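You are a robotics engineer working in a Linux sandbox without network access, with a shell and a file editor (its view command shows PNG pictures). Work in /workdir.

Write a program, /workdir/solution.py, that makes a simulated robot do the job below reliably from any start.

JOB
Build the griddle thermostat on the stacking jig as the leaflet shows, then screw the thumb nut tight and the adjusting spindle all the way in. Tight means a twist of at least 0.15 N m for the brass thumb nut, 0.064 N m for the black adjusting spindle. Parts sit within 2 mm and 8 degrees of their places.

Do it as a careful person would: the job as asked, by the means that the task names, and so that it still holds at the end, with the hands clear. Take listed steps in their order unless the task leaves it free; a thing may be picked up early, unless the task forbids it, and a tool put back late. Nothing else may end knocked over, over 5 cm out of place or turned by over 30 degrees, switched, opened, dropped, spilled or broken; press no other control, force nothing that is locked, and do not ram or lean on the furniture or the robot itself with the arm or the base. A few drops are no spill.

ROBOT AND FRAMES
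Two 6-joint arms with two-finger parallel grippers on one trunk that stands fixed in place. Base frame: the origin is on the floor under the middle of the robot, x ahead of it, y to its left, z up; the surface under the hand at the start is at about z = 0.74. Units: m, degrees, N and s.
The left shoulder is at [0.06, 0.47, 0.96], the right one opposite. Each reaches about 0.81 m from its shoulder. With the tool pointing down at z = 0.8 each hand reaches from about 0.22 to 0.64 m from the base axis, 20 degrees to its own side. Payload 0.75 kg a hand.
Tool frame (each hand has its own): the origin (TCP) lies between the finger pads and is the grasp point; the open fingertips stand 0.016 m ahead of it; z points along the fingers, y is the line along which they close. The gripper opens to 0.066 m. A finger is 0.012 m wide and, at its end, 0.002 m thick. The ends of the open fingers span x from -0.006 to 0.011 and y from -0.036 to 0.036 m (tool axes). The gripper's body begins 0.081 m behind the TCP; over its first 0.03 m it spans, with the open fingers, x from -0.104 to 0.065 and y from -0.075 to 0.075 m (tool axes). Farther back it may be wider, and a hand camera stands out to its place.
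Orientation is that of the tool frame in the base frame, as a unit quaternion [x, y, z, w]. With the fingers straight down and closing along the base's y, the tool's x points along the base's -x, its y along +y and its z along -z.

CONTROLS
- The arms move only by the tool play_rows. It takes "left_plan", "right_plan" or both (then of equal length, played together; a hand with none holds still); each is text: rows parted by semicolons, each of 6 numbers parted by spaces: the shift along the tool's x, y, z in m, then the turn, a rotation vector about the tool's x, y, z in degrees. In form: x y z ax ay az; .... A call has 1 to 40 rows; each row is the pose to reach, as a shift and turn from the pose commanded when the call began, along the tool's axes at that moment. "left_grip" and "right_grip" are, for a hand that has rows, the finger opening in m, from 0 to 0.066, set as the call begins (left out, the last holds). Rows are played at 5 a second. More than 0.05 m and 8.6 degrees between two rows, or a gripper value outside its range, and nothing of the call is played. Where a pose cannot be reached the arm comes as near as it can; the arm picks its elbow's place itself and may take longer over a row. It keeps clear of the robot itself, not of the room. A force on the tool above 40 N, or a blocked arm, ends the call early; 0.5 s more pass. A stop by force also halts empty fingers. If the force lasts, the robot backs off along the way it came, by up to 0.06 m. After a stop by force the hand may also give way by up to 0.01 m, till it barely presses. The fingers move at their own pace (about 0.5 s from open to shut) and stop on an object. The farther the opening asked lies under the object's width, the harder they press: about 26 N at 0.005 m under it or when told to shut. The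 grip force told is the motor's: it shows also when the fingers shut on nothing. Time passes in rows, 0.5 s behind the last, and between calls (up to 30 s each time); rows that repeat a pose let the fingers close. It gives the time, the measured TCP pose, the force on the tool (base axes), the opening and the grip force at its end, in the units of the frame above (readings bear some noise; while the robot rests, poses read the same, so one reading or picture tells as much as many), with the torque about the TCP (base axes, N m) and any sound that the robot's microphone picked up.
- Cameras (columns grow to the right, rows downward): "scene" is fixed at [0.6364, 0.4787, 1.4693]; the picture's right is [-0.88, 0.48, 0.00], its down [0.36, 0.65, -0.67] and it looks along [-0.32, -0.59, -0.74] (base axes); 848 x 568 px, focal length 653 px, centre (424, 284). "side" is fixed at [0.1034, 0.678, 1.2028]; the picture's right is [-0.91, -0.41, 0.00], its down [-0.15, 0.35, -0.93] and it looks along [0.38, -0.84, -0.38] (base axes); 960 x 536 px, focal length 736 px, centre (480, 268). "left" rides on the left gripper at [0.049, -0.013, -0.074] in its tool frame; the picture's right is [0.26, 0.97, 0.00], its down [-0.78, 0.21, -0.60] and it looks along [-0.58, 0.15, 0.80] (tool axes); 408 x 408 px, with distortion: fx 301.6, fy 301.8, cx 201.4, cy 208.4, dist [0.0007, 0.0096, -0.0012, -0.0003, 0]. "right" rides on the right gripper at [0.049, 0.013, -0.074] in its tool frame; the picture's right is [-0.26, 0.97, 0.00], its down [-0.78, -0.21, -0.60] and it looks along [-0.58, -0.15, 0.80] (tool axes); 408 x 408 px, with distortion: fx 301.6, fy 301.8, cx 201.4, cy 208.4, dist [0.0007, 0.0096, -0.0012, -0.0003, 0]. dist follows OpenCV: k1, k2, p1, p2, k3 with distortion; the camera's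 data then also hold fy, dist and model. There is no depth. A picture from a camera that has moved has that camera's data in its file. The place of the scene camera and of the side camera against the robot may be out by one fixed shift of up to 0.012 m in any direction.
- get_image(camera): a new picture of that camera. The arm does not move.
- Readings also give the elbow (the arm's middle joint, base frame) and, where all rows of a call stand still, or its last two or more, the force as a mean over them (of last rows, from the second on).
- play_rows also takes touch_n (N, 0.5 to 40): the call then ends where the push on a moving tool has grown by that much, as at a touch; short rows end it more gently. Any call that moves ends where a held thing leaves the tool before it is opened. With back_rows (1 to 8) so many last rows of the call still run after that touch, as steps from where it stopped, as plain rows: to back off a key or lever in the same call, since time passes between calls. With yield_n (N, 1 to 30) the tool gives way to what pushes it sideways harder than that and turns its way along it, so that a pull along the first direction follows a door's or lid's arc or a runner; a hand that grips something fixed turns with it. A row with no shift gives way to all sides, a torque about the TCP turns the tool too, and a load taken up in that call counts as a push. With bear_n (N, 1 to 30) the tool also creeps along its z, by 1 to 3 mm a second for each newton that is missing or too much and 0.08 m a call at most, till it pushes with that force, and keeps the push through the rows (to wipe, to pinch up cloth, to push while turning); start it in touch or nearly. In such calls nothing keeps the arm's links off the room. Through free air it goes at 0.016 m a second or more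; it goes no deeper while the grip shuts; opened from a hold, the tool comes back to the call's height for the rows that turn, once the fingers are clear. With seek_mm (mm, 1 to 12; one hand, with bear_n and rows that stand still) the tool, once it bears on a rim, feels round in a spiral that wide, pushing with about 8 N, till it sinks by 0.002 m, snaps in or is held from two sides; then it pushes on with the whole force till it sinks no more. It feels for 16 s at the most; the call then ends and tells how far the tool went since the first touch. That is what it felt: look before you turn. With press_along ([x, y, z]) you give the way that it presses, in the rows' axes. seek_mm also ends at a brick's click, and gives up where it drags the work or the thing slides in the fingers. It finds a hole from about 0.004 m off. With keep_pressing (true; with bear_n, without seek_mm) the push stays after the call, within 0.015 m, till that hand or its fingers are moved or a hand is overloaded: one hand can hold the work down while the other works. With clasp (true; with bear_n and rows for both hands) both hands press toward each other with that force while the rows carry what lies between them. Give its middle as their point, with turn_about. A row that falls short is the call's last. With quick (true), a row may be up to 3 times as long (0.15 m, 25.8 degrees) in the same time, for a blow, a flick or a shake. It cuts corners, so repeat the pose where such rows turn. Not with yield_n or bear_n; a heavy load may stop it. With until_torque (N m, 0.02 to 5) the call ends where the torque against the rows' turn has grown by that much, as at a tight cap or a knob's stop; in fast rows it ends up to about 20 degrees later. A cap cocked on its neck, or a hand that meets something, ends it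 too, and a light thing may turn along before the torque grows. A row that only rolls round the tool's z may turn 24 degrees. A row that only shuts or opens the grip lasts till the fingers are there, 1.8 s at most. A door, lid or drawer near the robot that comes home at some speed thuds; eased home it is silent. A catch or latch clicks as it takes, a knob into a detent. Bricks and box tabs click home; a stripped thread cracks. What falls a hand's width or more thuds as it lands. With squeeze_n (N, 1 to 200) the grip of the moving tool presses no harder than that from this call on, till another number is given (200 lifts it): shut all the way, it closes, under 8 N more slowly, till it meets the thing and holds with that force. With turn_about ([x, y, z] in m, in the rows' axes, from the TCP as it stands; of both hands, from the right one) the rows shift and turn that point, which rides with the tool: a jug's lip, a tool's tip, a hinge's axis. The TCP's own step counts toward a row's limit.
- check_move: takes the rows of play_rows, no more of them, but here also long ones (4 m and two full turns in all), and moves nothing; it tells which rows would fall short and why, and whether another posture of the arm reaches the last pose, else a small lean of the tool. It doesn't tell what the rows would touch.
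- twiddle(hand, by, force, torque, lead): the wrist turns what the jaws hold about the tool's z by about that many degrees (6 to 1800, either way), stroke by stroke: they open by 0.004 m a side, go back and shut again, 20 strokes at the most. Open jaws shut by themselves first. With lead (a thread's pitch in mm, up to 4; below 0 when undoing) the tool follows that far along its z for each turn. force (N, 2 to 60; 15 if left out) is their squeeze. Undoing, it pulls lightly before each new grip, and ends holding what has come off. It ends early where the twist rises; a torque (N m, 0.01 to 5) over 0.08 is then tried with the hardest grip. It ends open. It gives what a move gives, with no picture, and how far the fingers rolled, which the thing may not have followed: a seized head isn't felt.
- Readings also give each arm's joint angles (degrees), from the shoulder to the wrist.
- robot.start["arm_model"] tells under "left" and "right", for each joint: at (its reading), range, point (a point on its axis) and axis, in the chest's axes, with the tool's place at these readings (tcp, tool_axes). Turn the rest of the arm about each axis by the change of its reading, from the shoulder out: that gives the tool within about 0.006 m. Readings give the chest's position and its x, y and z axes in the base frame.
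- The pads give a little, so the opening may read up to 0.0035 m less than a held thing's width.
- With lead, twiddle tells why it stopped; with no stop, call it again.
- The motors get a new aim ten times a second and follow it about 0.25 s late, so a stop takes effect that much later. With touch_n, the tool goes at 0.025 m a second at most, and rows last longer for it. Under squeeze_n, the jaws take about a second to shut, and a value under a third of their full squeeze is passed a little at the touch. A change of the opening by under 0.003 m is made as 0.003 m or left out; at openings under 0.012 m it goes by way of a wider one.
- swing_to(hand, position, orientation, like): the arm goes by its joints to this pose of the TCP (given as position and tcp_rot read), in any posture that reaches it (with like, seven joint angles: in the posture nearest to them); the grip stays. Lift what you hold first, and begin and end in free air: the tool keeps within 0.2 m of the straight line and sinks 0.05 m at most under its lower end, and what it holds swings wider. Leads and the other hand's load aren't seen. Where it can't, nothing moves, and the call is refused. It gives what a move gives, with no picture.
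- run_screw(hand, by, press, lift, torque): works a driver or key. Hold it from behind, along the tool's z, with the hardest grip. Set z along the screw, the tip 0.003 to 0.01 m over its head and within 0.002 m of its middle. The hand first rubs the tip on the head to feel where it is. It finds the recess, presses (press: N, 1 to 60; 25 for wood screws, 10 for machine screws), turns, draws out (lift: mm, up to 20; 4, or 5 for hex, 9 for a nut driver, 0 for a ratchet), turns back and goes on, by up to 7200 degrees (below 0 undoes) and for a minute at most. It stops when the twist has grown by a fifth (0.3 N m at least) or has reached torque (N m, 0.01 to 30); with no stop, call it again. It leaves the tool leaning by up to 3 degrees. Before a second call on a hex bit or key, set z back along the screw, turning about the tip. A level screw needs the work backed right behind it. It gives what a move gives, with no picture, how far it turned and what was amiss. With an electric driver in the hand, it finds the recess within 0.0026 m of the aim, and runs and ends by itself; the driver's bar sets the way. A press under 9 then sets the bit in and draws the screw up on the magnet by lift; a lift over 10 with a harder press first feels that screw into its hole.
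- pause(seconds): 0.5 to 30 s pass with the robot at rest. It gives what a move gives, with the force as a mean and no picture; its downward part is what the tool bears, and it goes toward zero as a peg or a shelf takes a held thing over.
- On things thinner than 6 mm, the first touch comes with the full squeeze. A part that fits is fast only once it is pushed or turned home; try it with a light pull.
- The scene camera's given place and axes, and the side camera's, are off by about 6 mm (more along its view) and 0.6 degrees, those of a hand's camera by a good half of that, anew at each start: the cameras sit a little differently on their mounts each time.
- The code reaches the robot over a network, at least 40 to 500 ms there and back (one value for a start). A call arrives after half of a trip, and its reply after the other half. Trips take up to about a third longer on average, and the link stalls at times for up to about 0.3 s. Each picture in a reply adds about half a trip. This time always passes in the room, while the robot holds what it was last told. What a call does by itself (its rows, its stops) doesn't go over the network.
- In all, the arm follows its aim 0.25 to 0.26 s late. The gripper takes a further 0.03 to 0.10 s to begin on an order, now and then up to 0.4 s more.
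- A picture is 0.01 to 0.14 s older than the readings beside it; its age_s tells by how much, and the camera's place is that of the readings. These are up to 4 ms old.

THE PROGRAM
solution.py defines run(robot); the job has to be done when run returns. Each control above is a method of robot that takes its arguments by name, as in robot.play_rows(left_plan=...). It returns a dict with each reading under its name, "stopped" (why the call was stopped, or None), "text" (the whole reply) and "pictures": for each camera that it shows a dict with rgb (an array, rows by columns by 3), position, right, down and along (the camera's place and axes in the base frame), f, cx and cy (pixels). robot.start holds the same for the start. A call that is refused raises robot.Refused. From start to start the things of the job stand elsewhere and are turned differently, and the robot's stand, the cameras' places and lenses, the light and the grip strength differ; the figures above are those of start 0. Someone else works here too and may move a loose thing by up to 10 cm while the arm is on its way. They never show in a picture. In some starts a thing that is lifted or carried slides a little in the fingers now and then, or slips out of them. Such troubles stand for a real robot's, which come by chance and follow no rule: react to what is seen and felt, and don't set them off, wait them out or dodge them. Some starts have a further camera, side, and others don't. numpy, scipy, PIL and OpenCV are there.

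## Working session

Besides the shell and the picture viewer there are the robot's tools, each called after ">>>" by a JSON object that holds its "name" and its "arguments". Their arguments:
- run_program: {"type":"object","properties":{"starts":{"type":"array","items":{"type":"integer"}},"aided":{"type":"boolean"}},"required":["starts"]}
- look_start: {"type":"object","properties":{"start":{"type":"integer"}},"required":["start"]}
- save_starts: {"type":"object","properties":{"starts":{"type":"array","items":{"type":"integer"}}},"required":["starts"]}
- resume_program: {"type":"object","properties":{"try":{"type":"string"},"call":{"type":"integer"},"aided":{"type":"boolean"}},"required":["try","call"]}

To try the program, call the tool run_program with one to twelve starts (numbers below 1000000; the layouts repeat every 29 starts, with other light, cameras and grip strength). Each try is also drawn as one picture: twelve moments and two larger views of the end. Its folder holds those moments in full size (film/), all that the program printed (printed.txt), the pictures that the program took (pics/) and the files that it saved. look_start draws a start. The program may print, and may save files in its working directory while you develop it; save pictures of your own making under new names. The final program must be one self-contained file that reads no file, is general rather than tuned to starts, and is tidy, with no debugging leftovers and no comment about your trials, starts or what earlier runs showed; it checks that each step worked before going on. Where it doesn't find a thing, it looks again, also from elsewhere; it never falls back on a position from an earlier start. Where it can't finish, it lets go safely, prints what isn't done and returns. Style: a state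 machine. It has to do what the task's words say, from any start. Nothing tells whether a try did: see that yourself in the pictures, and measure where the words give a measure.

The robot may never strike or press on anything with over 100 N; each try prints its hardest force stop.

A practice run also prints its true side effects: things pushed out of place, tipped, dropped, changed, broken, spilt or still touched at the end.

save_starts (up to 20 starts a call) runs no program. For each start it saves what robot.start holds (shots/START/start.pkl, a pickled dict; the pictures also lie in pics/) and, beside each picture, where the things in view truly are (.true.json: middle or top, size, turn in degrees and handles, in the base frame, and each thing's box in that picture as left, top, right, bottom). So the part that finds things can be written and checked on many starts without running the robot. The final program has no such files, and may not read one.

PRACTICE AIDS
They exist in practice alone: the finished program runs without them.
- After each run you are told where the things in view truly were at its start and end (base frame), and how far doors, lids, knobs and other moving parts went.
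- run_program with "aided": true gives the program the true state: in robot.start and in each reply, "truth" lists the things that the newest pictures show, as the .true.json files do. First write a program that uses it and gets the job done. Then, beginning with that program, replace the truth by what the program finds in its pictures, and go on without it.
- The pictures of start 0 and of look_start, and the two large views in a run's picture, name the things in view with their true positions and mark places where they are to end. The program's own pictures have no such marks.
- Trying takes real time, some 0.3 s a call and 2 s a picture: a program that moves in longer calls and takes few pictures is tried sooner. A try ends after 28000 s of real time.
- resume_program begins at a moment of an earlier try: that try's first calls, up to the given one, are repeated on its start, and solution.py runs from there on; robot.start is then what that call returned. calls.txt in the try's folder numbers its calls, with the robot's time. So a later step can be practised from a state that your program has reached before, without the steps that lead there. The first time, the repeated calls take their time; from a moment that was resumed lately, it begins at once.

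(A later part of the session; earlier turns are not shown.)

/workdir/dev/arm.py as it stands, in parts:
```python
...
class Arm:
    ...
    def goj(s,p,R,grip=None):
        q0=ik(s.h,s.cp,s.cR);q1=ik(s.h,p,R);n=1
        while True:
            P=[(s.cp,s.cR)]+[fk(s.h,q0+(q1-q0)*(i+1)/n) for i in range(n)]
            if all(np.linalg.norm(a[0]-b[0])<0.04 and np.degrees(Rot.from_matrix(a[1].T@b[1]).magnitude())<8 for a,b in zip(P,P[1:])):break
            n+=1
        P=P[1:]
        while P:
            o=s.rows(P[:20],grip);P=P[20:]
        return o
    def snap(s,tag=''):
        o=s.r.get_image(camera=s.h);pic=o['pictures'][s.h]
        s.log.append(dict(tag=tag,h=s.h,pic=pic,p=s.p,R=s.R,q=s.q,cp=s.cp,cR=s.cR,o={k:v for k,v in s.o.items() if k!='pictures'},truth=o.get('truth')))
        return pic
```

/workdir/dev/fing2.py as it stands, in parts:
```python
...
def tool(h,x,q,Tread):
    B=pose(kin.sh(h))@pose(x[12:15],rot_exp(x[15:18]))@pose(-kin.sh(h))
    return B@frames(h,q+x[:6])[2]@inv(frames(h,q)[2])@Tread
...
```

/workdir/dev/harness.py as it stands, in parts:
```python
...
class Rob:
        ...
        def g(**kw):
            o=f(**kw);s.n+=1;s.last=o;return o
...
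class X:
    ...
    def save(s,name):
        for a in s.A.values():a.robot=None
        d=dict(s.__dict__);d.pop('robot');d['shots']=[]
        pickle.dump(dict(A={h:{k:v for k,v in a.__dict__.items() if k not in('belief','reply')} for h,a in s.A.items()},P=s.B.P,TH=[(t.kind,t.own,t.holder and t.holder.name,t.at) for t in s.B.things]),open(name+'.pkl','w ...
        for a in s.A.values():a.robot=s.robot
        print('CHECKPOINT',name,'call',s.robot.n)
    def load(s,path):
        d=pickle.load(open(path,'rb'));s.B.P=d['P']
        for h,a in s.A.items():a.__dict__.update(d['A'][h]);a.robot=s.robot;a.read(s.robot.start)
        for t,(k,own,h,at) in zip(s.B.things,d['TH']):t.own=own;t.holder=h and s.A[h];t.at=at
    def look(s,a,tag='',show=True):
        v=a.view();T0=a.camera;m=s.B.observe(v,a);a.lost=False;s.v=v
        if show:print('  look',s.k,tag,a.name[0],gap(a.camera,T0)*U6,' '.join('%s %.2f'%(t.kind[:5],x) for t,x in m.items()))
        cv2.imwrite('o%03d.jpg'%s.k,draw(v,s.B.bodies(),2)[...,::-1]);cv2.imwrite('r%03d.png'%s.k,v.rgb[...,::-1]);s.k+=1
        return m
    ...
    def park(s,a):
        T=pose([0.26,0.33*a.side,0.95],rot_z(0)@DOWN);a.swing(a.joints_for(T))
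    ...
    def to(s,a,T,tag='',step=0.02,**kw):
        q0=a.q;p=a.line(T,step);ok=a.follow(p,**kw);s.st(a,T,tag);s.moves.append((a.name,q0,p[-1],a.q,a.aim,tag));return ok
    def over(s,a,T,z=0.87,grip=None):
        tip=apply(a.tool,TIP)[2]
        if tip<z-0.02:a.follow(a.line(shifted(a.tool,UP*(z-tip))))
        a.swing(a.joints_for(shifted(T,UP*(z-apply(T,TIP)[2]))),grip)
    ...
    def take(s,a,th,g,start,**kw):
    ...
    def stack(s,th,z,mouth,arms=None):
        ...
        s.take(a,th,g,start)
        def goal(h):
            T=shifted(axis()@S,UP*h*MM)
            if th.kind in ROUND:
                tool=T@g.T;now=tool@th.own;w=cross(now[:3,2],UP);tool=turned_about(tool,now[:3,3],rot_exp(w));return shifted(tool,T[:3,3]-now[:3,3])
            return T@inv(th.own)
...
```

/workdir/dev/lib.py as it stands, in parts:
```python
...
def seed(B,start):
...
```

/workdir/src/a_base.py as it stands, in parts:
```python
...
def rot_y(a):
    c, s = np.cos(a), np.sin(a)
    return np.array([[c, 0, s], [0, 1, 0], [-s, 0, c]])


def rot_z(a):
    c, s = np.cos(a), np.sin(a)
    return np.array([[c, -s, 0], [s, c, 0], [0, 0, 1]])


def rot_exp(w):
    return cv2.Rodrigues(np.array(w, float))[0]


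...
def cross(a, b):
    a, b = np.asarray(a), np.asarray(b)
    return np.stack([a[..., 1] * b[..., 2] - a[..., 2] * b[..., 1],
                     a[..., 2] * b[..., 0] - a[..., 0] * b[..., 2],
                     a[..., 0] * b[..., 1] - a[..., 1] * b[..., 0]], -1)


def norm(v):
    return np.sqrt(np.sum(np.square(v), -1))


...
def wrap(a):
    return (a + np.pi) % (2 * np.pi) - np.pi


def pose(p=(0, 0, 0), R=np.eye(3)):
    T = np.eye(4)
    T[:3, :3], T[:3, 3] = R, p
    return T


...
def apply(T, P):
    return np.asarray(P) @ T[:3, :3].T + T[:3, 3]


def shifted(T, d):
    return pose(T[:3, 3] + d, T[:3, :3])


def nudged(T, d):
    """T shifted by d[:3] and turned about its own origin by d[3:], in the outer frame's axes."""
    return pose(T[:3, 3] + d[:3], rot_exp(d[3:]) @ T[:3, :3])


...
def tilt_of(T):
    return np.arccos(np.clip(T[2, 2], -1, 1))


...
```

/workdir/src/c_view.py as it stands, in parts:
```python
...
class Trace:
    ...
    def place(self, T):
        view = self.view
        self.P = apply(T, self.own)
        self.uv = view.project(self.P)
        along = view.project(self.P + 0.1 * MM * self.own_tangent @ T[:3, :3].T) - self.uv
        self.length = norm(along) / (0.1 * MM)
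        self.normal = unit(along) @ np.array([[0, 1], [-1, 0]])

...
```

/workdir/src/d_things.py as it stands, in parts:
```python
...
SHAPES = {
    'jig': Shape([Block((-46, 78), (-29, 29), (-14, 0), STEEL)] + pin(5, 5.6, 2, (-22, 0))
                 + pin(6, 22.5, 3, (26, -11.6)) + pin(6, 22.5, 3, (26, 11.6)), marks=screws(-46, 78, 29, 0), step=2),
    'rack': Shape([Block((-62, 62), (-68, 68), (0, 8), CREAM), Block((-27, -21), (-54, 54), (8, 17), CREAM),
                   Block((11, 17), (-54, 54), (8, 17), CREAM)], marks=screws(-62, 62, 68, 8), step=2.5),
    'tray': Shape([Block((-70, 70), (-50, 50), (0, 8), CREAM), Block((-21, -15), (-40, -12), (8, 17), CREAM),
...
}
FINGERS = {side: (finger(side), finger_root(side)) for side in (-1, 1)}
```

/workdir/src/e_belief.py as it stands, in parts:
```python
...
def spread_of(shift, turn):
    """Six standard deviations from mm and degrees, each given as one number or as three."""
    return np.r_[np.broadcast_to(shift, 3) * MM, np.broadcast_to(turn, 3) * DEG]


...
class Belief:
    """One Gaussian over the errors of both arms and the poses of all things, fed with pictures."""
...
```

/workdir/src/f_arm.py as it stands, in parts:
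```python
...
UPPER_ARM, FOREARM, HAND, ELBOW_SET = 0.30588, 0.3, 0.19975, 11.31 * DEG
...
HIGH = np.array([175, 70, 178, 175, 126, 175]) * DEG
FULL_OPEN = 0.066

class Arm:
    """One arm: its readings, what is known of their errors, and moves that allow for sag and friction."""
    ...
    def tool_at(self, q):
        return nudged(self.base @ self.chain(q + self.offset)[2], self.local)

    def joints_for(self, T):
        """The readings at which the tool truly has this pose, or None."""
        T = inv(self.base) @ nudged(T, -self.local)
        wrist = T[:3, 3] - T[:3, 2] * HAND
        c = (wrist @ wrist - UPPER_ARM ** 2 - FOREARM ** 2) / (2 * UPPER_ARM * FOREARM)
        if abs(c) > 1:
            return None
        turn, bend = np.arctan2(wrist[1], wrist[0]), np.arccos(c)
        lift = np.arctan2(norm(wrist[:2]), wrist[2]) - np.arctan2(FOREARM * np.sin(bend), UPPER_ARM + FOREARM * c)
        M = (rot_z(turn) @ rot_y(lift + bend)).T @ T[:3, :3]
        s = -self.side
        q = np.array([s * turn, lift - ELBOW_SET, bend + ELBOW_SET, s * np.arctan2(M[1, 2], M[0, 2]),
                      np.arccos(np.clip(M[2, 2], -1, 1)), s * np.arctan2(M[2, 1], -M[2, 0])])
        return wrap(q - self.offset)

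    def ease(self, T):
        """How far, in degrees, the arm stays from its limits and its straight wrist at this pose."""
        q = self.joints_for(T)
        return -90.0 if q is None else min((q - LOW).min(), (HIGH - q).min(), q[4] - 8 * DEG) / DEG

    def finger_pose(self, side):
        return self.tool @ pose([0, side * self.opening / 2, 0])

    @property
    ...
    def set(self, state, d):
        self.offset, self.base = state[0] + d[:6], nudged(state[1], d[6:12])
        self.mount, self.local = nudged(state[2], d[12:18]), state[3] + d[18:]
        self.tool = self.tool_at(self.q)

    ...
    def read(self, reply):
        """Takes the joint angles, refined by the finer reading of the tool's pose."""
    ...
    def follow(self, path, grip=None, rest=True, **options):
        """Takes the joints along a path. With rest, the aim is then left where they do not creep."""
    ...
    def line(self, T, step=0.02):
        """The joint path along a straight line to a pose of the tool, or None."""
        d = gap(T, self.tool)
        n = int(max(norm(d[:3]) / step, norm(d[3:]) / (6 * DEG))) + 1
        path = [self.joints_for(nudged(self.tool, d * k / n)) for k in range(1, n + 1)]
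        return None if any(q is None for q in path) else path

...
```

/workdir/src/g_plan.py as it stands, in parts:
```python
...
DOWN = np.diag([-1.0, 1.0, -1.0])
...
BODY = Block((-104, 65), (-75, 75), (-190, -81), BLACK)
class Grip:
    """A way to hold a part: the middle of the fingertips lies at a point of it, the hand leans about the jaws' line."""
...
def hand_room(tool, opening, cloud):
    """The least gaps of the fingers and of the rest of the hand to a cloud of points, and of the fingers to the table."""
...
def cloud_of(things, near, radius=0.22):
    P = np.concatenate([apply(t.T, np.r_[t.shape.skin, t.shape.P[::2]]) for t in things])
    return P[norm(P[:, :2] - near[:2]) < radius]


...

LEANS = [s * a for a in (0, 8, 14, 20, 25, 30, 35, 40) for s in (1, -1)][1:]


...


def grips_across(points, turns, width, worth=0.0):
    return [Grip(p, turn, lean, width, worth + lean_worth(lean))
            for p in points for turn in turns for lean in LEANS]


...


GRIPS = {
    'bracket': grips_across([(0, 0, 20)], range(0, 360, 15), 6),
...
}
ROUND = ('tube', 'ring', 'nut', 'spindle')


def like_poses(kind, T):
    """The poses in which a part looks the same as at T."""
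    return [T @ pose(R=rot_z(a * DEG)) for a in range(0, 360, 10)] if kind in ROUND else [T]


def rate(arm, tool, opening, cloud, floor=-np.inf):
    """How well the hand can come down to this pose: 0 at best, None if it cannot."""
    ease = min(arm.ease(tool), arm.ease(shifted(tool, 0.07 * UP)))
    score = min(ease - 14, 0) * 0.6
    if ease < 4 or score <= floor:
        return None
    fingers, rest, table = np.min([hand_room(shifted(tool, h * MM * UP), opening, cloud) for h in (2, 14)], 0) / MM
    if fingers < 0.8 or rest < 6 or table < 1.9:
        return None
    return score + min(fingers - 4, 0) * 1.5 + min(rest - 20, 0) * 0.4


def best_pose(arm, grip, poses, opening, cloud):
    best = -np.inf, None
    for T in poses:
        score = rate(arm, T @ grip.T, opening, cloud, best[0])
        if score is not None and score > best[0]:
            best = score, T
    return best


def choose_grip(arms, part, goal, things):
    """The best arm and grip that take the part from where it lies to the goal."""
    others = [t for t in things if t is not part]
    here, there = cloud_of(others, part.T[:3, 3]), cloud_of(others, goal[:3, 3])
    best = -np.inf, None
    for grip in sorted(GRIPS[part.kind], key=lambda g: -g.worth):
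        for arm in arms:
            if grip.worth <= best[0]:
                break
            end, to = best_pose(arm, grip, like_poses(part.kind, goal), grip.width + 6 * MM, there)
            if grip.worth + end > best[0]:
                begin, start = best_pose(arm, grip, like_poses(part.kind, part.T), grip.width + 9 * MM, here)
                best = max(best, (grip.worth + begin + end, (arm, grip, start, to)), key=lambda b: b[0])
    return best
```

>>> {"name": "resume_program", "arguments": {"try": "014_start0", "call": 140}}

```text
start 0: the program crashed; ended at 377 s after 61 calls; force stops 0; side effects: none; picture: runs/015_start0/film.png
truly, at the start (base frame, m): stud bracket middle [0.36, -0.109, 0.762], turned -14.0 degrees; grey bimetal strip middle [0.43, 0.177, 0.762], turned -90.0 degrees; brown ceramic tube middle [0.395, -0.013, 0.753], turned -175.0 degrees; white ceramic ring middle [0.549, -0.11, 0.744], turned 30.0 degrees; brass contact spring middle [0.472, 0.184, 0.762], turned -90.0 degrees; white ceramic ring middle [0.366, -0.159, 0.744], turned 169.0 degrees; copper contact spring middle [0.319, 0.043, 0.746], turned 100.0 degrees; white ceramic ring middle [0.384, -0.309, 0.744], turned -8.0 degrees; steel top bridge middle [0.456, -0.235, 0.763], turned -88.0 degrees; brass thumb nut middle [0.587, -0.242, 0.746], turned -34.0 degrees; black adjusting spindle middle [0.528, 0.043, 0.749], turned 97.0 degrees; leaflet middle [0.712, 0.025, 0.873], turned -89.0 degrees
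truly, at the end (base frame, m): stud bracket middle [0.492, -0.025, 0.776], turned -90.0 degrees; grey bimetal strip middle [0.492, -0.029, 0.761], turned -92.0 degrees; brown ceramic tube middle [0.493, -0.009, 0.771], turned -163.0 degrees; white ceramic ring middle [0.493, -0.009, 0.762], turned 52.0 degrees; brass contact spring middle [0.493, -0.017, 0.771], turned -91.0 degrees; white ceramic ring middle [0.493, -0.009, 0.771], turned -110.0 degrees; copper contact spring middle [0.319, 0.043, 0.746], turned 100.0 degrees; steel top bridge middle [0.456, -0.235, 0.763], turned -88.0 degrees; brass thumb nut middle [0.587, -0.242, 0.746], turned -34.0 degrees; black adjusting spindle middle [0.528, 0.043, 0.749], turned 97.0 degrees; leaflet middle [0.712, 0.025, 0.873], turned -89.0 degrees
  0.27] vs plan [-1.13  0.02 -0.58  0.73 -0.72  0.31]
   hover n 185 err [ 0.45 -0.31 -2.16 -0.23  0.09  0.16] F [-1.7, -2.1, -1.5] op 20.2 gf 25.9 
  look 12 hover r [-0.09  0.18  0.28  0.03 -0.04 -0.01] jig 0.80 rack 0.84 tray 0.74 brack 0.50 tube 0.47 ring 0.62 brass 0.72 ring 0.66 coppe 0.90 spind 0.55
      hover part [ 0.16 -0.1  54.17 -0.18  0.28  0.23] tilt 0.3
   hover n 187 err [ 0.68 -0.46 -1.35 -0.38  0.24  0.26] F [-2.1, 0.1, -0.2] op 20.2 gf 25.5 
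  look 13 hover r [-0.25  0.01 -0.09 -0.02 -0.    0.  ] jig 0.80 brack 0.55 tube 0.48 ring 0.70 brass 0.74 ring 0.68 spind 0.56
      hover part [ 0.3  -0.47 37.6  -0.12  0.15  0.44] tilt 0.2
   near n 189 err [ 1.31 -0.49 -1.57 -0.14 -0.12  0.17] F [1.3, 0.9, -2.0] op 20.2 gf 25.9 
  look 14 near r [-0.01 -0.03  0.04 -0.02 -0.02 -0.01] jig 0.78 brack 0.51 tube 0.46 brass 0.78 ring 0.70 spind 0.50
       miss [1.29 0.18] h 1.5
       miss [0.57 1.84] h 3.0
       miss [0.64 0.44] h 2.6
       miss [0.61 0.34] h 2.9
       miss [0.16 0.21] h 4.6
     ENTER 0 [-0.65 -1.02 -5.36] [-6.4, -4.1, 1.7]
  look 15 in r [ 0.06 -0.04 -0.04  0.01  0.    0.01] jig 0.79 brack 0.55 tube 0.31 ring 0.70 brass 0.73 ring 0.75 spind 0.53
      in part [-0.59 -0.99 11.52 -0.93  0.13  0.88] tilt 0.9
   down n 197 err [ 0.01  0.7   1.12 -0.28 -0.03  0.46] F [-3.6, -3.6, 5.5] op 20.2 gf 25.8 
      down part [-0.05  0.65  0.08 -0.28 -0.03  0.63] tilt 0.3
  look 16 seated r [-0.11 -0.2   0.04  0.04 -0.01 -0.  ] jig 0.78 brack 0.49 tube 0.41 brass 0.71 ring 0.73 spind 0.68
      seated part [-0.1   0.52  0.2  -0.17 -0.04  0.66] tilt 0.2
   up n 200 err [-0.24  0.7   0.5   0.17  0.08  0.07] F [-3.5, -3.4, 0.1] op 28.1 gf 0.0 
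  look 17 after r [-0.1  -0.26  0.18 -0.02 -0.01  0.01] jig 0.78 rack 0.81 tray 0.66 brack 0.67 tube 0.62 ring 0.81 brass 0.75 ring 0.87 spind 0.59
      after part [ 0.03  0.47  0.14 -0.1  -0.01  0.01] tilt 0.1
CHECKPOINT s1 call 201
Traceback (most recent call last):
  File "solution.py", line 7, in run
    x.stack(th,z,mouth);x.save('s%d'%k)
    ~~~~~~~^^^^^^^^^^^^
  File "/workdir/dev/harness.py", line 91, in stack
    sc,(a,g,start,to)=choose_grip(arms or list(s.A.values()),th,axis(),s.B.things);S=inv(axis())@to
       ^^^^^^^^^^^^^^
TypeError: cannot unpack non-iterable NoneType object
```

```bash
cd /workdir && grep  "==\|miss\|ENTER\|CHECK\|moved\|seated\|after\|closed" $(ls -d runs/* | tail -1)/printed.txt | cut -c1-130; tail -2 $(ls -d runs/* | tail -1)/calls.txt
```

```text
== brass left score -7.6 (17, 0, -0.8) 180 40 0.6s
   closed n 149 err [ 0.22  0.84 -0.14  0.19 -0.2  -0.07] F [-0.1, 0.4, -0.5] op 16.6 gf 25.9 
   in hand moved [ 0.07 -0.13 -0.32  0.29  0.24 -0.42] vs plan [ 0.83 -0.11  0.14  0.19  0.44 -0.6 ]
       miss [0.61 1.55] h 0.9
       miss [0.63 0.53] h 1.2
       miss [0.54 0.16] h 1.4
       miss [0.41 0.18] h 1.5
     ENTER 0 [-1.22  0.78 -4.18] [-5.1, 3.4, 3.6]
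  look 7 seated l [-0.16  0.31 -0.01 -0.04 -0.02  0.02] jig 0.76 brack 0.54 tube 0.46 ring 0.40 brass 0.79
      seated part [ 0.33 -1.15  1.74 -0.68 -0.89 -0.43] tilt 1.1
  look 8 after l [-0.1   0.03 -0.1   0.01 -0.04  0.04] jig 0.73 brack 0.59 tube 0.70 ring 0.74 brass 0.76 ring 0.77 spind 0.62
      after part [ 0.1  -0.64  0.29 -0.42 -0.04 -0.73] tilt 0.4
CHECKPOINT s0 call 170
== ring right score -1.7 (0, 0, 3.2) 0 25 0.3s
   closed n 179 err [ 1.22  0.43  0.31  0.04 -0.19  0.08] F [1.8, 1.9, 0.2] op 20.2 gf 25.9 
   in hand moved [ 0.07  0.02 -0.39  0.83 -0.54  0.27] vs plan [-1.13  0.02 -0.58  0.73 -0.72  0.31]
       miss [1.29 0.18] h 1.5
       miss [0.57 1.84] h 3.0
       miss [0.64 0.44] h 2.6
       miss [0.61 0.34] h 2.9
       miss [0.16 0.21] h 4.6
     ENTER 0 [-0.65 -1.02 -5.36] [-6.4, -4.1, 1.7]
  look 16 seated r [-0.11 -0.2   0.04  0.04 -0.01 -0.  ] jig 0.78 brack 0.49 tube 0.41 brass 0.71 ring 0.73 spind 0.68
      seated part [-0.1   0.52  0.2  -0.17 -0.04  0.66] tilt 0.2
  look 17 after r [-0.1  -0.26  0.18 -0.02 -0.01  0.01] jig 0.78 rack 0.81 tray 0.66 brack 0.67 tube 0.62 ring 0.81 brass 0.75 rin
      after part [ 0.03  0.47  0.14 -0.1  -0.01  0.01] tilt 0.1
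CHECKPOINT s1 call 201
200 377.3 s play_rows
201 377.4 s get_image
```

```bash
cd /workdir && python - <<'E'
p='src/g_plan.py';s=open(p).read()
a=s.index("def edge_grips");b=s.index("GRIPS = {")
s=s[:a]+'''def edge_grips(places):
    """Grips on a strip's edges, with the lowest corner of the fingers more or less far under it."""
    return [Grip((x, 0, 4.9 * np.sin(abs(lean) * DEG) - depth), turn, lean, 16, worth - loss + lean_worth(lean))
            for x, worth in places for depth, loss in ((3, 0), (2.1, 1), (1.4, 3))
            for turn in (0, 180) for lean in LEANS]


'''+s[b:]
s=s.replace("worth + (1.0 if lean > 0 else 0) - abs(lean) / 12)","worth + lean_worth(lean))").replace("def grips_across(","def lean_worth(lean):\n    return (lean > 0) - abs(lean) / 12\n\n\ndef grips_across(")
s=s.replace("), -0.8),",")),").replace("), -0.3),",")),")
open(p,'w').write(s)
E
grep -n "edge_grips" src/g_plan.py
cat > solution.py <<'E'
import sys
sys.path.insert(0,'/workdir/dev')
from harness import *
def run(robot):
    x=X(robot);x.load('/workdir/runs/015_start0/s1.pkl');x.robot.n=201;TH=x.TH
    for k,(th,z,mouth) in enumerate(((TH['copper'][0],20.8,29.7),(TH['ring'][2],21.9,29.7),(TH['bridge'][0],30.1,44))):
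        x.stack(th,z,mouth);x.save('s%d'%(k+2))
E
```

```text
55:def edge_grips(places):
64:    'bimetal': edge_grips(((11, -0.5), (14, 0), (17, -0.5))),
65:    'brass': edge_grips(((11, -0.5), (14, 0), (17, -0.5))),
66:    'copper': edge_grips(((11, -0.5), (14, 0), (17, -0.5), (21, -1.5))),
67:    'bridge': edge_grips(((13, 0), (17, 0), (22, -0.5), (27, -1.5))),
```

>>> {"name": "resume_program", "arguments": {"try": "015_start0", "call": 201}}

```text
start 0: the program crashed; ended at 377 s after 0 calls; force stops 0; side effects: none; picture: runs/016_start0/film.png
truly, at the start (base frame, m): stud bracket middle [0.36, -0.109, 0.762], turned -14.0 degrees; grey bimetal strip middle [0.43, 0.177, 0.762], turned -90.0 degrees; brown ceramic tube middle [0.395, -0.013, 0.753], turned -175.0 degrees; white ceramic ring middle [0.549, -0.11, 0.744], turned 30.0 degrees; brass contact spring middle [0.472, 0.184, 0.762], turned -90.0 degrees; white ceramic ring middle [0.366, -0.159, 0.744], turned 169.0 degrees; copper contact spring middle [0.319, 0.043, 0.746], turned 100.0 degrees; white ceramic ring middle [0.384, -0.309, 0.744], turned -8.0 degrees; steel top bridge middle [0.456, -0.235, 0.763], turned -88.0 degrees; brass thumb nut middle [0.587, -0.242, 0.746], turned -34.0 degrees; black adjusting spindle middle [0.528, 0.043, 0.749], turned 97.0 degrees; leaflet middle [0.712, 0.025, 0.873], turned -89.0 degrees
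truly, at the end (base frame, m): stud bracket middle [0.493, -0.025, 0.776], turned -90.0 degrees; brown ceramic tube middle [0.493, -0.008, 0.771], turned -164.0 degrees; white ceramic ring middle [0.492, -0.009, 0.762], turned 52.0 degrees; brass contact spring middle [0.493, -0.016, 0.771], turned -91.0 degrees; white ceramic ring middle [0.493, -0.008, 0.771], turned -110.0 degrees; copper contact spring middle [0.319, 0.043, 0.746], turned 100.0 degrees; steel top bridge middle [0.456, -0.235, 0.763], turned -88.0 degrees; brass thumb nut middle [0.587, -0.242, 0.746], turned -34.0 degrees; black adjusting spindle middle [0.528, 0.043, 0.749], turned 97.0 degrees; leaflet middle [0.712, 0.025, 0.873], turned -89.0 degrees
Traceback (most recent call last):
  File "solution.py", line 7, in run
    x.stack(th,z,mouth);x.save('s%d'%(k+2))
    ~~~~~~~^^^^^^^^^^^^
  File "/workdir/dev/harness.py", line 91, in stack
    sc,(a,g,start,to)=choose_grip(arms or list(s.A.values()),th,axis(),s.B.things);S=inv(axis())@to
       ^^^^^^^^^^^^^^
TypeError: cannot unpack non-iterable NoneType object
```

```bash
cd /workdir && grep  "==\|miss\|ENTER\|CHECK\|moved\|seated\|after\|closed" $(ls -d runs/* | tail -1)/printed.txt | cut -c1-130; tail -1 $(ls -d runs/* | tail -1)/calls.txt
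```

```text
201 377.4 s get_image
```

```bash
cd /workdir && python - <<'E'
p='src/f_arm.py';s=open(p).read()
a=s.index("    def joints_for");b=s.index("    def finger_pose")
s=s[:a]+'''    def joints_for(self, T):
        """The readings at which the tool truly has this pose, or these poses; not a number out of reach."""
        back = inv(self.base)
        R = back[:3, :3] @ rot_exp(-self.local[3:]) @ T[..., :3, :3]
        wrist = apply(back, T[..., :3, 3] - self.local[:3]) - R[..., 2] * HAND
        c = (norm(wrist) ** 2 - UPPER_ARM ** 2 - FOREARM ** 2) / (2 * UPPER_ARM * FOREARM)
        turn, bend = np.arctan2(wrist[..., 1], wrist[..., 0]), np.arccos(np.where(np.abs(c) < 1, c, np.nan))
        lift = (np.arctan2(norm(wrist[..., :2]), wrist[..., 2])
                - np.arctan2(FOREARM * np.sin(bend), UPPER_ARM + FOREARM * c))
        across = np.stack([-np.sin(turn), np.cos(turn), 0 * turn], -1)
        along = cross(across, UP) * np.sin(lift + bend)[..., None] + UP * np.cos(lift + bend)[..., None]
        M = np.stack([cross(across, along), across, along], -2) @ R
        s = -self.side
        q = np.stack([s * turn, lift - ELBOW_SET, bend + ELBOW_SET, s * np.arctan2(M[..., 1, 2], M[..., 0, 2]),
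                      np.arccos(np.clip(M[..., 2, 2], -1, 1)), s * np.arctan2(M[..., 2, 1], -M[..., 2, 0])], -1)
        return wrap(q - self.offset)

    def ease(self, T):
        """How far, in degrees, the arm stays from its limits and from a straight wrist at these poses."""
        q = self.joints_for(T)
        return np.nan_to_num(np.minimum(q - EASY_LOW, HIGH - q).min(-1) / DEG, nan=-90)

'''+s[b:]
s=s.replace("FULL_OPEN = 0.066","EASY_LOW = np.array([-175, -104, 18, -175, 8, -175]) * DEG\nFULL_OPEN = 0.066")
s=s.replace("""        path = [self.joints_for(nudged(self.tool, d * k / n)) for k in range(1, n + 1)]
        return None if any(q is None for q in path) else path""","""        path = self.joints_for(np.array([nudged(self.tool, d * k / n) for k in range(1, n + 1)]))
        return None if np.isnan(path).any() else path""")
open(p,'w').write(s)

p='src/g_plan.py';s=open(p).read()
a=s.index("def like_poses")
s=s[:a]+'''def like_poses(kind, T):
    """The poses in which a part looks the same as at T, with its y axis level."""
    if kind not in ROUND:
        return np.array([T])
    if abs(T[2, 2]) > 0.95:
        found = [T @ pose(R=rot_z(a * DEG)) for a in range(0, 360, 10)]
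    else:
        found = [T @ pose(R=rot_z(np.arctan2(T[2, 1], T[2, 0]) + a)) for a in (0, np.pi)]
    if kind in TWO_ENDED:
        found += [S @ pose(2 * SHAPES[kind].centre, DOWN) for S in found]
    return np.array(found)


def reach_score(arm, tools):
    """How well the arm gets to these poses from above: 0 at best."""
    above = tools.copy()
    above[..., 2, 3] += 0.07
    ease = np.minimum(arm.ease(tools), arm.ease(above))
    low = (tools[..., 2:3, :3] @ BODY.corner.reshape(-1, 3).T).min((-1, -2)) + tools[..., 2, 3] - TABLE_Z
    return np.where((ease > 4) & (low > 5 * MM), np.minimum(ease - 14, 0) * 0.6, -np.inf)


def room_score(tool, opening, cloud):
    fingers, rest, table = np.min([hand_room(shifted(tool, h * MM * UP), opening, cloud) for h in (2, 14)], 0) / MM
    if fingers < 0.8 or rest < 6 or table < 1.8:
        return -np.inf
    return min(fingers - 4, 0) * 1.5 + min(rest - 20, 0) * 0.4


class Stance:
    """How well each arm can use each grip on a part at one place."""

    def __init__(self, arms, kind, T, others, play):
        self.grips, self.poses, self.play = GRIPS[kind], like_poses(kind, T), play
        self.tools = self.poses @ np.array([g.T for g in self.grips])[:, None]
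        self.scores = np.array([reach_score(arm, self.tools) for arm in arms])
        self.others, self.cloud, self.checked = others, None, set()

    def best(self):
        return self.scores.max(2)

    def check(self, arm, grip):
        """Takes the hand's room into the best score of this arm and grip. False if it was in already."""
        at = grip, self.scores[arm, grip].argmax()
        if at in self.checked:
            return False
        if self.cloud is None:
            self.cloud = cloud_of(self.others, self.poses[0, :3, 3])
        self.checked.add(at)
        self.scores[(slice(None),) + at] += room_score(self.tools[at], self.grips[grip].width + self.play, self.cloud)
        return True

    def pose_for(self, arm, grip):
        return self.poses[self.scores[arm, grip].argmax()]


class Carry:
    """The best arm and grip for taking a part from one stance to another."""

    def __init__(self, arms, begin, end, floor=-np.inf):
        worth = np.array([g.worth for g in begin.grips])
        while True:
            total = begin.best() + end.best() + worth
            at = np.unravel_index(total.argmax(), total.shape)
            self.score = total[at]
            if self.score <= floor or not (end.check(*at) or begin.check(*at)):
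                break
        self.arm, self.grip = arms[at[0]], begin.grips[at[1]]
        self.start, self.to = begin.pose_for(*at), end.pose_for(*at)


def resting_places(part, others):
    """Poses on free table where the part could be laid down the way up that it lies now."""
    R = rest_like(part.kind, part.T)
    cloud = cloud_of(others, np.array([0.4, 0]), 1)[::3, :2]
    upright = part.kind in ROUND and abs(R[2, 2]) > 0.95
    for x, y in itertools.product(np.arange(0.27, 0.56, 0.035), np.arange(-0.35, 0.36, 0.035)):
        near = cloud[norm(cloud - (x, y)) < 0.1]
        for yaw in range(0, 1 if upright else 360, 30):
            T = pose(R=rot_z(yaw * DEG)) @ R
            T[:2, 3] += (x, y) - apply(T, part.shape.centre)[:2]
            outline = apply(T, part.shape.hull[::4])[:, :2]
            if not len(near) or norm(outline[:, None] - near).min() > 0.022:
                yield T


def plan_carry(arms, part, goal, things):
    """The next carry that brings the part to its goal, and whether it ends there."""
    others = [t for t in things if t is not part]
    begin, end = Stance(arms, part.kind, part.T, others, 9 * MM), Stance(arms, part.kind, goal, others, 6 * MM)
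    best, direct = Carry(arms, begin, end), True
    floor = best.score
    for T in resting_places(part, others) if floor < -12 else ():
        halfway = Stance(arms, part.kind, T, others, 9 * MM)
        cost = 4 + 10 * norm(T[:3, 3] - goal[:3, 3]) + 5 * norm(T[:3, 3] - part.T[:3, 3])
        first = Carry(arms, begin, halfway, floor + cost)
        if first.score > floor + cost:
            score = first.score + Carry(arms, halfway, end, floor + cost - first.score).score - cost
            if score > floor:
                floor, best, direct = score, first, False
    return (best, direct) if floor > -np.inf else (None, False)
'''
s=s.replace("ROUND = ('tube', 'ring', 'nut', 'spindle')","ROUND, TWO_ENDED = ('tube', 'ring', 'nut', 'spindle'), ('tube', 'ring')")
s=s.replace("LEANS = [s * a for a in (0, 8, 14, 20, 25, 30, 35, 40) for s in (1, -1)][1:]","LEANS = [s * a for a in (0, 8, 14, 20, 25, 30, 35, 40, 45, 50, 55) for s in (1, -1)][1:]")
open(p,'w').write(s)

p='src/d_things.py';s=open(p).read()
s+='''

def rests_of(shape, weight_at):
    """The poses in which a shape lies still on the table, the steadiest first."""
    hull, found = ConvexHull(shape.hull), []
    weight_at = np.array(weight_at) * MM
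    for plane in hull.equations:
        down, height = plane[:3], -plane[:3] @ weight_at - plane[3]
        if any(down @ other < 1 and down @ other > 0.99 for _, other, _ in found) or abs(down[1]) > 0.02:
            continue
        feet = shape.hull[shape.hull @ down + plane[3] > -0.15 * MM]
        along = (feet - weight_at) @ cross([0, 1, 0], down)
        found.append((np.arctan2(min(-along.min(), along.max()), height), down, -plane[3]))
    return [pose([0, 0, TABLE_Z + lift], rot_y(np.arctan2(down[0], -down[2])))
            for steady, down, lift in sorted(found, key=lambda f: -f[0]) if steady > 5 * DEG]


def resting(kind, tilt):
    R = rot_y(tilt * DEG)
    return pose([0, 0, TABLE_Z - (SHAPES[kind].P @ R[2]).min()], R)


RESTS = {kind: [resting(kind, tilt) for tilt in tilts] for kind, tilts in {
    'bracket': (0,), 'bimetal': (0, 171.2), 'brass': (0, 184.6), 'copper': (-3.3, 187.4), 'bridge': (0, 168.9),
    'tube': (0, 90), 'ring': (0, 90), 'nut': (0, 180, 90), 'spindle': (67.2, 180)}.items()}


def rest_like(kind, T):
    """The pose of rest on the table that is most nearly the same way up as T."""
    if kind in ROUND:
        up = abs(T[2, 2]) if kind in TWO_ENDED else T[2, 2]
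        return min(RESTS[kind], key=lambda R: abs(np.arccos(np.clip(up, -1, 1)) - tilt_of(R)))
    return max(RESTS[kind], key=lambda R: R[2, :3] @ T[2, :3])
'''
a=s.index("def rests_of");b=s.index("def resting")
s=s[:a]+s[b:]
s=s.replace("FINGERS = {","ROUND, TWO_ENDED = ('tube', 'ring', 'nut', 'spindle'), ('tube', 'ring')\nFINGERS = {")
open(p,'w').write(s)
p='src/g_plan.py';s=open(p).read()
s=s.replace("ROUND, TWO_ENDED = ('tube', 'ring', 'nut', 'spindle'), ('tube', 'ring')\n","")
open(p,'w').write(s)

p='dev/harness.py';s=open(p).read()
a=s.index("        sc,(a,g,start,to)=choose_grip");b=s.index("        def goal(h):")
s=s[:a]+'''        while True:
            c,direct=plan_carry(arms or list(s.A.values()),th,axis(),s.B.things);a,g,start,to=c.arm,c.grip,c.start,c.to;S=inv(axis())@to
            print('==',th.kind,a.name,direct,'score %.1f'%c.score,np.array(g.point),g.turn,g.lean,to[:3,3]*1e3,'%.1fs'%(time.time()-t0))
            for b in s.A.values():
                if b is not a and abs(b.tool[1,3])<0.28:s.park(b)
            s.take(a,th,g,start)
            if direct:break
            s.over(a,to@inv(th.own),0.83)
            for h in(12,4,-1):s.to(a,shifted(to,UP*h*MM)@inv(th.own),'lay',step=0.004)
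            a.follow([a.q],grip=g.width+0.008);T=to.copy();T[:2,3]=th.T[:2,3];s.B.put(th,T,spread_of((1,1,.3),(.5,.5,2)))
            s.to(a,shifted(a.tool,UP*0.04),'up',step=0.008);s.look(a,'after')
'''+s[b:]
open(p,'w').write(s)
E
cat > dev/t8.py <<'E'
from lib import *
for k in RESTS:
    sh=SHAPES[k];E=ConvexHull(sh.hull).equations;E=E[np.abs(E[:,1])<0.01]
    print(k,sorted(set(np.round(np.arctan2(E[:,0],-E[:,2])/DEG%360,1).tolist())))
class R:pass
R.start=pickle.load(open(f'/workdir/shots/0/start.pkl','rb'))
A=[Arm(R,h) for h in('left','right')];B=Belief(A);TH=seed(B,0)
q=np.array([.7,.8,1,.3,1.1,-2]);print(A[0].joints_for(A[0].tool_at(q)),A[1].joints_for(A[1].tool_at(q)))
for k,z in(('copper',20.8),('ring',21.9),('bridge',30.1),('nut',44),('bracket',0)):
    t0=time.time();c,d=plan_carry(A,TH[k][0],shifted(TH['jig'][0].T,UP*z*MM),B.things);print(k,d,c.arm.name,c.score,c.grip.point,c.grip.turn,c.grip.lean,c.to[:3,3],time.time()-t0)
E
cd dev; python t8.py
```

```text
bracket [0.0, 90.0, 171.5, 180.0, 236.2, 270.0]
bimetal [0.0, 90.0, 108.2, 180.0, 188.8, 270.0]
brass [0.0, 90.0, 124.7, 175.6, 180.0, 270.0]
copper [0.0, 56.0, 90.0, 172.5, 180.0, 270.0, 356.7]
bridge [0.0, 90.0, 148.0, 180.0, 191.1, 270.0]
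tube [0.0, 90.0, 180.0]
ring [0.0, 90.0, 180.0]
nut [0.0, 29.4, 90.0, 180.0, 330.6]
spindle [0.0, 67.0, 90.0, 180.0, 293.0]
[ 0.7  0.8  1.   0.3  1.1 -2. ] [ 0.7  0.8  1.   0.3  1.1 -2. ]
copper False left -0.6666666666666666 (14, 0, np.float64(-1.4180518052956794)) 0 8 [0.39 0.04 0.74] 18.7902774810791
ring True right -0.6666666666666667 (0, 0, 3.2) 0 20 [ 0.49 -0.01  0.78] 0.021327972412109375
bridge True right -0.6666666666666667 (17, 0, np.float64(-1.3241012977042232)) 0 20 [ 0.49 -0.01  0.78] 0.012618303298950195
nut True right -0.6666666666666667 (0, 0, 6) 0 20 [ 0.49 -0.01  0.8 ] 0.012722969055175781
bracket True right -0.6666666666666667 (0, 0, 20) 300 20 [ 0.49 -0.01  0.75] 0.01105809211730957
```

```bash
cd /workdir && python - <<'E'
p='src/d_things.py';s=open(p).read()
s=s.replace("(0, 171.2)","(0, 188.8)").replace("(0, 184.6)","(0, 175.6)").replace("(-3.3, 187.4)","(-3.3, 172.5)").replace("(0, 168.9)","(0, 191.1)").replace("67.2","67")
open(p,'w').write(s)
p='src/g_plan.py';s=open(p).read()
a=s.index("def resting_places");b=s.index("def plan_carry")
s=s[:a]+'''def resting_places(part, others, goal):
    """Poses on free table where the part could be laid down the same way up, each with its detour, least first."""
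    rest = rest_like(part.kind, part.T)
    cloud = cloud_of(others, goal, 1)[::3, :2]
    upright = part.kind in ROUND and abs(rest[2, 2]) > 0.95
    spots = np.array(list(itertools.product(np.arange(0.27, 0.56, 0.035), np.arange(-0.35, 0.36, 0.035))))
    detours = 10 * norm(spots - goal[:2]) + 5 * norm(spots - part.T[:2, 3])
    for detour, (x, y) in zip(np.sort(detours), spots[detours.argsort()]):
        near = cloud[norm(cloud - (x, y)) < 0.08]
        for yaw in range(0, 1 if upright else 360, 30):
            T = pose(R=rot_z(yaw * DEG)) @ rest
            T[:2, 3] += (x, y) - apply(T, part.shape.centre)[:2]
            outline = apply(T, part.shape.P[::12])[:, :2]
            if not len(near) or norm(outline[:, None] - near).min() > 0.022:
                yield detour, T


'''+s[b:]
s=s.replace("""    for T in resting_places(part, others) if floor < -12 else ():
        halfway = Stance(arms, part.kind, T, others, 9 * MM)
        cost = 4 + 10 * norm(T[:3, 3] - goal[:3, 3]) + 5 * norm(T[:3, 3] - part.T[:3, 3])
""","""    for count, (detour, T) in enumerate(resting_places(part, others, goal[:3, 3]) if floor < -12 else ()):
        if floor > -12 - count / 10:
            break
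        halfway, cost = Stance(arms, part.kind, T, others, 9 * MM), 4 + detour
""")
open(p,'w').write(s)
E
cd dev; python t8.py | tail -5
```

```text
copper False left -0.6666666666666666 (14, 0, np.float64(-1.4180518052956794)) 0 8 [0.36 0.04 0.74] 0.7048506736755371
ring True right -0.6666666666666667 (0, 0, 3.2) 0 20 [ 0.49 -0.01  0.78] 0.022709131240844727
bridge True right -0.6666666666666667 (17, 0, np.float64(-1.3241012977042232)) 0 20 [ 0.49 -0.01  0.78] 0.0138092041015625
nut True right -0.6666666666666667 (0, 0, 6) 0 20 [ 0.49 -0.01  0.8 ] 0.013463258743286133
bracket True right -0.6666666666666667 (0, 0, 20) 300 20 [ 0.49 -0.01  0.75] 0.012217283248901367
```

>>> {"name": "resume_program", "arguments": {"try": "015_start0", "call": 201}}

```text
start 0: the program ran to its end; ended at 555 s after 106 calls; force stops 0; side effects: none; picture: runs/017_start0/film.png
truly, at the start (base frame, m): stud bracket middle [0.36, -0.109, 0.762], turned -14.0 degrees; grey bimetal strip middle [0.43, 0.177, 0.762], turned -90.0 degrees; brown ceramic tube middle [0.395, -0.013, 0.753], turned -175.0 degrees; white ceramic ring middle [0.549, -0.11, 0.744], turned 30.0 degrees; brass contact spring middle [0.472, 0.184, 0.762], turned -90.0 degrees; white ceramic ring middle [0.366, -0.159, 0.744], turned 169.0 degrees; copper contact spring middle [0.319, 0.043, 0.746], turned 100.0 degrees; white ceramic ring middle [0.384, -0.309, 0.744], turned -8.0 degrees; steel top bridge middle [0.456, -0.235, 0.763], turned -88.0 degrees; brass thumb nut middle [0.587, -0.242, 0.746], turned -34.0 degrees; black adjusting spindle middle [0.528, 0.043, 0.749], turned 97.0 degrees; leaflet middle [0.712, 0.025, 0.873], turned -89.0 degrees
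truly, at the end (base frame, m): stud bracket middle [0.492, -0.025, 0.776], turned -90.0 degrees; grey bimetal strip middle [0.492, -0.028, 0.761], turned -91.0 degrees; white ceramic ring middle [0.492, -0.009, 0.762], turned 53.0 degrees; brass contact spring middle [0.492, -0.016, 0.771], turned -90.0 degrees; white ceramic ring middle [0.492, -0.008, 0.771], turned -110.0 degrees; copper contact spring middle [0.492, -0.02, 0.778], turned -90.0 degrees; white ceramic ring middle [0.492, -0.008, 0.78], turned -170.0 degrees; steel top bridge middle [0.493, -0.036, 0.79], turned -90.0 degrees; brass thumb nut middle [0.587, -0.242, 0.746], turned -34.0 degrees; black adjusting spindle middle [0.528, 0.043, 0.749], turned 97.0 degrees; leaflet middle [0.712, 0.025, 0.873], turned -89.0 degrees
0.07 -0.01  0.01 -0.02] tray 0.78 bridg 0.62
   near n 283 err [ 1.43  0.01 -0.21 -0.01 -0.12  0.1 ] F [1.7, 0.7, -2.6] op 24.7 gf 0.0 
   at n 284 err [ 0.01 -0.16  0.41 -0.03  0.    0.22] F [2.4, 0.9, -2.1] op 24.7 gf 0.0 
   closed n 285 err [ 0.5   0.16  0.24  0.11 -0.23  0.12] F [3.1, 1.3, 0.4] op 14.9 gf 25.8 
   lift n 286 err [-0.03  0.42  0.12  0.16  0.09 -0.02] F [0.4, 0.9, -1.3] op 14.9 gf 25.7 
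  look 24 held r [-0.04  0.06  0.08  0.03  0.01 -0.  ] tray 0.75 bridg 0.71
   in hand moved [ 0.3   0.24  0.17 -0.31 -0.21  0.61] vs plan [ 0.03  0.28  0.36 -0.14 -0.32  0.82]
   hover n 290 err [ 0.66 -0.01 -2.11 -0.08 -0.05  0.19] F [4.0, 4.0, -0.2] op 14.9 gf 25.5 
  look 25 hover r [-0.01 -0.49  0.17 -0.01  0.   -0.05] jig 0.83 tray 0.80 brack 0.50 tube 0.75 brass 0.66 coppe 0.54 ring 0.57 bridg 0.65 spind 0.56
      hover part [ 0.62 -0.45 36.99 -0.07 -0.04  0.21] tilt 0.1
   hover n 292 err [ 0.18 -0.35 -0.9  -0.11  0.    0.39] F [1.7, 1.6, -1.7] op 14.9 gf 26.7 
  look 26 hover r [ 0.06 -0.19  0.02  0.05 -0.   -0.  ] jig 0.82 tray 0.76 brack 0.51 tube 0.55 brass 0.64 coppe 0.54 ring 0.56 bridg 0.63 spind 0.44
      hover part [ 0.03 -0.4  20.99 -0.31  0.1   0.46] tilt 0.3
   near n 294 err [-0.39 -0.6   1.6  -0.14  0.13  0.46] F [-5.9, -5.4, 0.3] op 14.9 gf 25.5 
  look 27 near r [-0.28 -0.11  0.05  0.03  0.01  0.01] jig 0.75 tray 0.75 brack 0.44 brass 0.70 coppe 0.61 ring 0.64 bridg 0.65 spind 0.53
       miss [0.53 2.62] h 4.6
       miss [0.19 0.63] h 6.2
       miss [0.11 0.78] h 6.3
       miss [0.17 0.75] h 6.5
       miss [0.05 0.5 ] h 7.7
     ENTER 0 [-1.61 -0.05 -4.95] [-3.8, -2.1, 1.0]
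  look 28 in r [ 0.5  -0.03 -0.05 -0.01  0.07 -0.03] jig 0.62 tray 0.68 brack 0.44 brass 0.43 coppe 0.46 ring 0.55 bridg 0.62
      in part [-1.17 -0.1   8.9  -0.47  0.52  0.67] tilt 0.7
   down n 303 err [ 0.55  0.83  0.94  0.3  -0.04  0.11] F [4.4, 2.1, 6.3] op 14.9 gf 25.9 
      down part [ 0.5   0.89  0.09  0.3  -0.04  0.11] tilt 0.3
  look 29 seated r [-0.24 -0.03  0.06  0.03  0.05  0.03] jig 0.70 brack 0.57 bimet 0.30 brass 0.66 coppe 0.61 ring 0.34 bridg 0.61
      seated part [ 0.36  1.11  0.58 -0.33 -0.12  0.09] tilt 0.4
   up n 306 err [-0.16  0.47  1.63  0.2  -0.09  0.04] F [-2.6, -1.2, -0.3] op 21.8 gf 0.1 
  look 30 after r [ 0.02 -0.27  0.07 -0.01  0.02 -0.01] jig 0.74 tray 0.77 brack 0.56 bimet 0.49 brass 0.62 coppe 0.67 ring 0.46 bridg 0.59 spind 0.58
      after part [ 0.04  0.43 -0.3   0.14 -0.09  0.58] tilt 0.2
CHECKPOINT s4 call 307
```

```bash
cd /workdir && grep  "==\|miss\|ENTER\|CHECK\|moved\|seated\|after\|closed" $(ls -d runs/* | tail -1)/printed.txt | cut -c1-130; tail -1 $(ls -d runs/* | tail -1)/calls.txt
```

```text
== copper left False score -1.0 [14.    0.   -1.42] 180 8 [410.    11.77 741.5 ] 1.3s
   closed n 211 err [ 0.51 -0.71  0.88 -0.05 -0.09 -0.01] F [-0.5, 0.6, 0.5] op 14.9 gf 25.3 
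   in hand moved [-0.21 -0.    0.09 -1.63 -0.71 -0.24] vs plan [ 0.4   0.    1.14 -1.54 -0.65 -0.23]
  look 3 after l [-0.05  0.22 -0.26  0.01  0.01  0.03] jig 0.76 rack 0.67 brack 0.48 coppe 0.88
== copper right True score -6.3 [11.    0.    0.35] 180 -30 [492.49  -9.47 774.74] 28.5s
   closed n 230 err [ 0.24  0.91  1.26 -0.02  0.18  0.18] F [-2.2, -1.5, 0.8] op 14.9 gf 25.9 
   in hand moved [-1.37  0.01 -0.75  0.19 -0.15 -0.09] vs plan [-0.01 -0.02 -0.03  0.44 -0.17 -0.01]
       miss [1.01 2.33] h 2.1
       miss [0.3  0.28] h 2.6
     ENTER 0 [-1.34 -1.04 -5.22] [-6.7, -5.5, 1.8]
  look 11 seated r [-0.22 -0.21 -0.05 -0.   -0.02 -0.02] jig 0.87 rack 0.78 brack 0.46 bimet 0.48 tube 0.63 ring 0.56 brass 0.60 c
      seated part [ 0.07  1.38  0.89 -0.19 -0.08 -0.25] tilt 0.2
  look 12 after r [ 0.02 -0.06 -0.05  0.02 -0.02  0.02] jig 0.81 rack 0.78 brack 0.76 bimet 0.45 tube 0.64 ring 0.42 brass 0.55 ri
      after part [ 0.11  0.28  1.16  0.07 -0.03 -0.22] tilt 0.1
CHECKPOINT s2 call 248
== ring right True score -1.1 [0.  0.  3.2] 0 25 [492.31  -9.04 775.84] 0.0s
   closed n 257 err [ 0.12 -0.51 -0.91 -0.21  0.28  0.05] F [1.0, 0.7, -0.7] op 20.9 gf 25.4 
   in hand moved [-0.2   0.15  0.07  0.34 -0.71  0.06] vs plan [-0.22  0.15 -0.88  0.4  -1.05  0.15]
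       miss [0.45 0.61] h 2.2
       miss [0.61 0.85] h 2.3
       miss [0.2  0.33] h 2.0
     ENTER 0 [-1.04  0.12 -3.72] [-1.9, -0.5, 2.0]
  look 20 seated r [-0.02 -0.07 -0.07  0.02 -0.02  0.01] jig 0.80 brack 0.28 tube 0.55 brass 0.55 ring 0.17 coppe 0.48 ring 0.76 s
      seated part [ 1.29  1.23  0.84  0.46 -0.1   0.07] tilt 0.5
  look 21 after r [ 0.03 -0.03 -0.04 -0.02  0.02  0.06] jig 0.74 rack 0.78 tray 0.68 brack 0.54 bimet 0.54 tube 0.28 brass 0.56 co
      after part [-0.06  0.55  0.13 -0.17  0.04  0.06] tilt 0.2
CHECKPOINT s3 call 276
== bridge right True score -1.5 [17.    0.   -0.93] 0 25 [492.65  -8.77 784.04] 0.0s
   closed n 285 err [ 0.5   0.16  0.24  0.11 -0.23  0.12] F [3.1, 1.3, 0.4] op 14.9 gf 25.8 
   in hand moved [ 0.3   0.24  0.17 -0.31 -0.21  0.61] vs plan [ 0.03  0.28  0.36 -0.14 -0.32  0.82]
       miss [0.53 2.62] h 4.6
       miss [0.19 0.63] h 6.2
       miss [0.11 0.78] h 6.3
       miss [0.17 0.75] h 6.5
       miss [0.05 0.5 ] h 7.7
     ENTER 0 [-1.61 -0.05 -4.95] [-3.8, -2.1, 1.0]
  look 29 seated r [-0.24 -0.03  0.06  0.03  0.05  0.03] jig 0.70 brack 0.57 bimet 0.30 brass 0.66 coppe 0.61 ring 0.34 bridg 0.61
      seated part [ 0.36  1.11  0.58 -0.33 -0.12  0.09] tilt 0.4
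  look 30 after r [ 0.02 -0.27  0.07 -0.01  0.02 -0.01] jig 0.74 tray 0.77 brack 0.56 bimet 0.49 brass 0.62 coppe 0.67 ring 0.46 b
      after part [ 0.04  0.43 -0.3   0.14 -0.09  0.58] tilt 0.2
CHECKPOINT s4 call 307
307 554.7 s get_image
```

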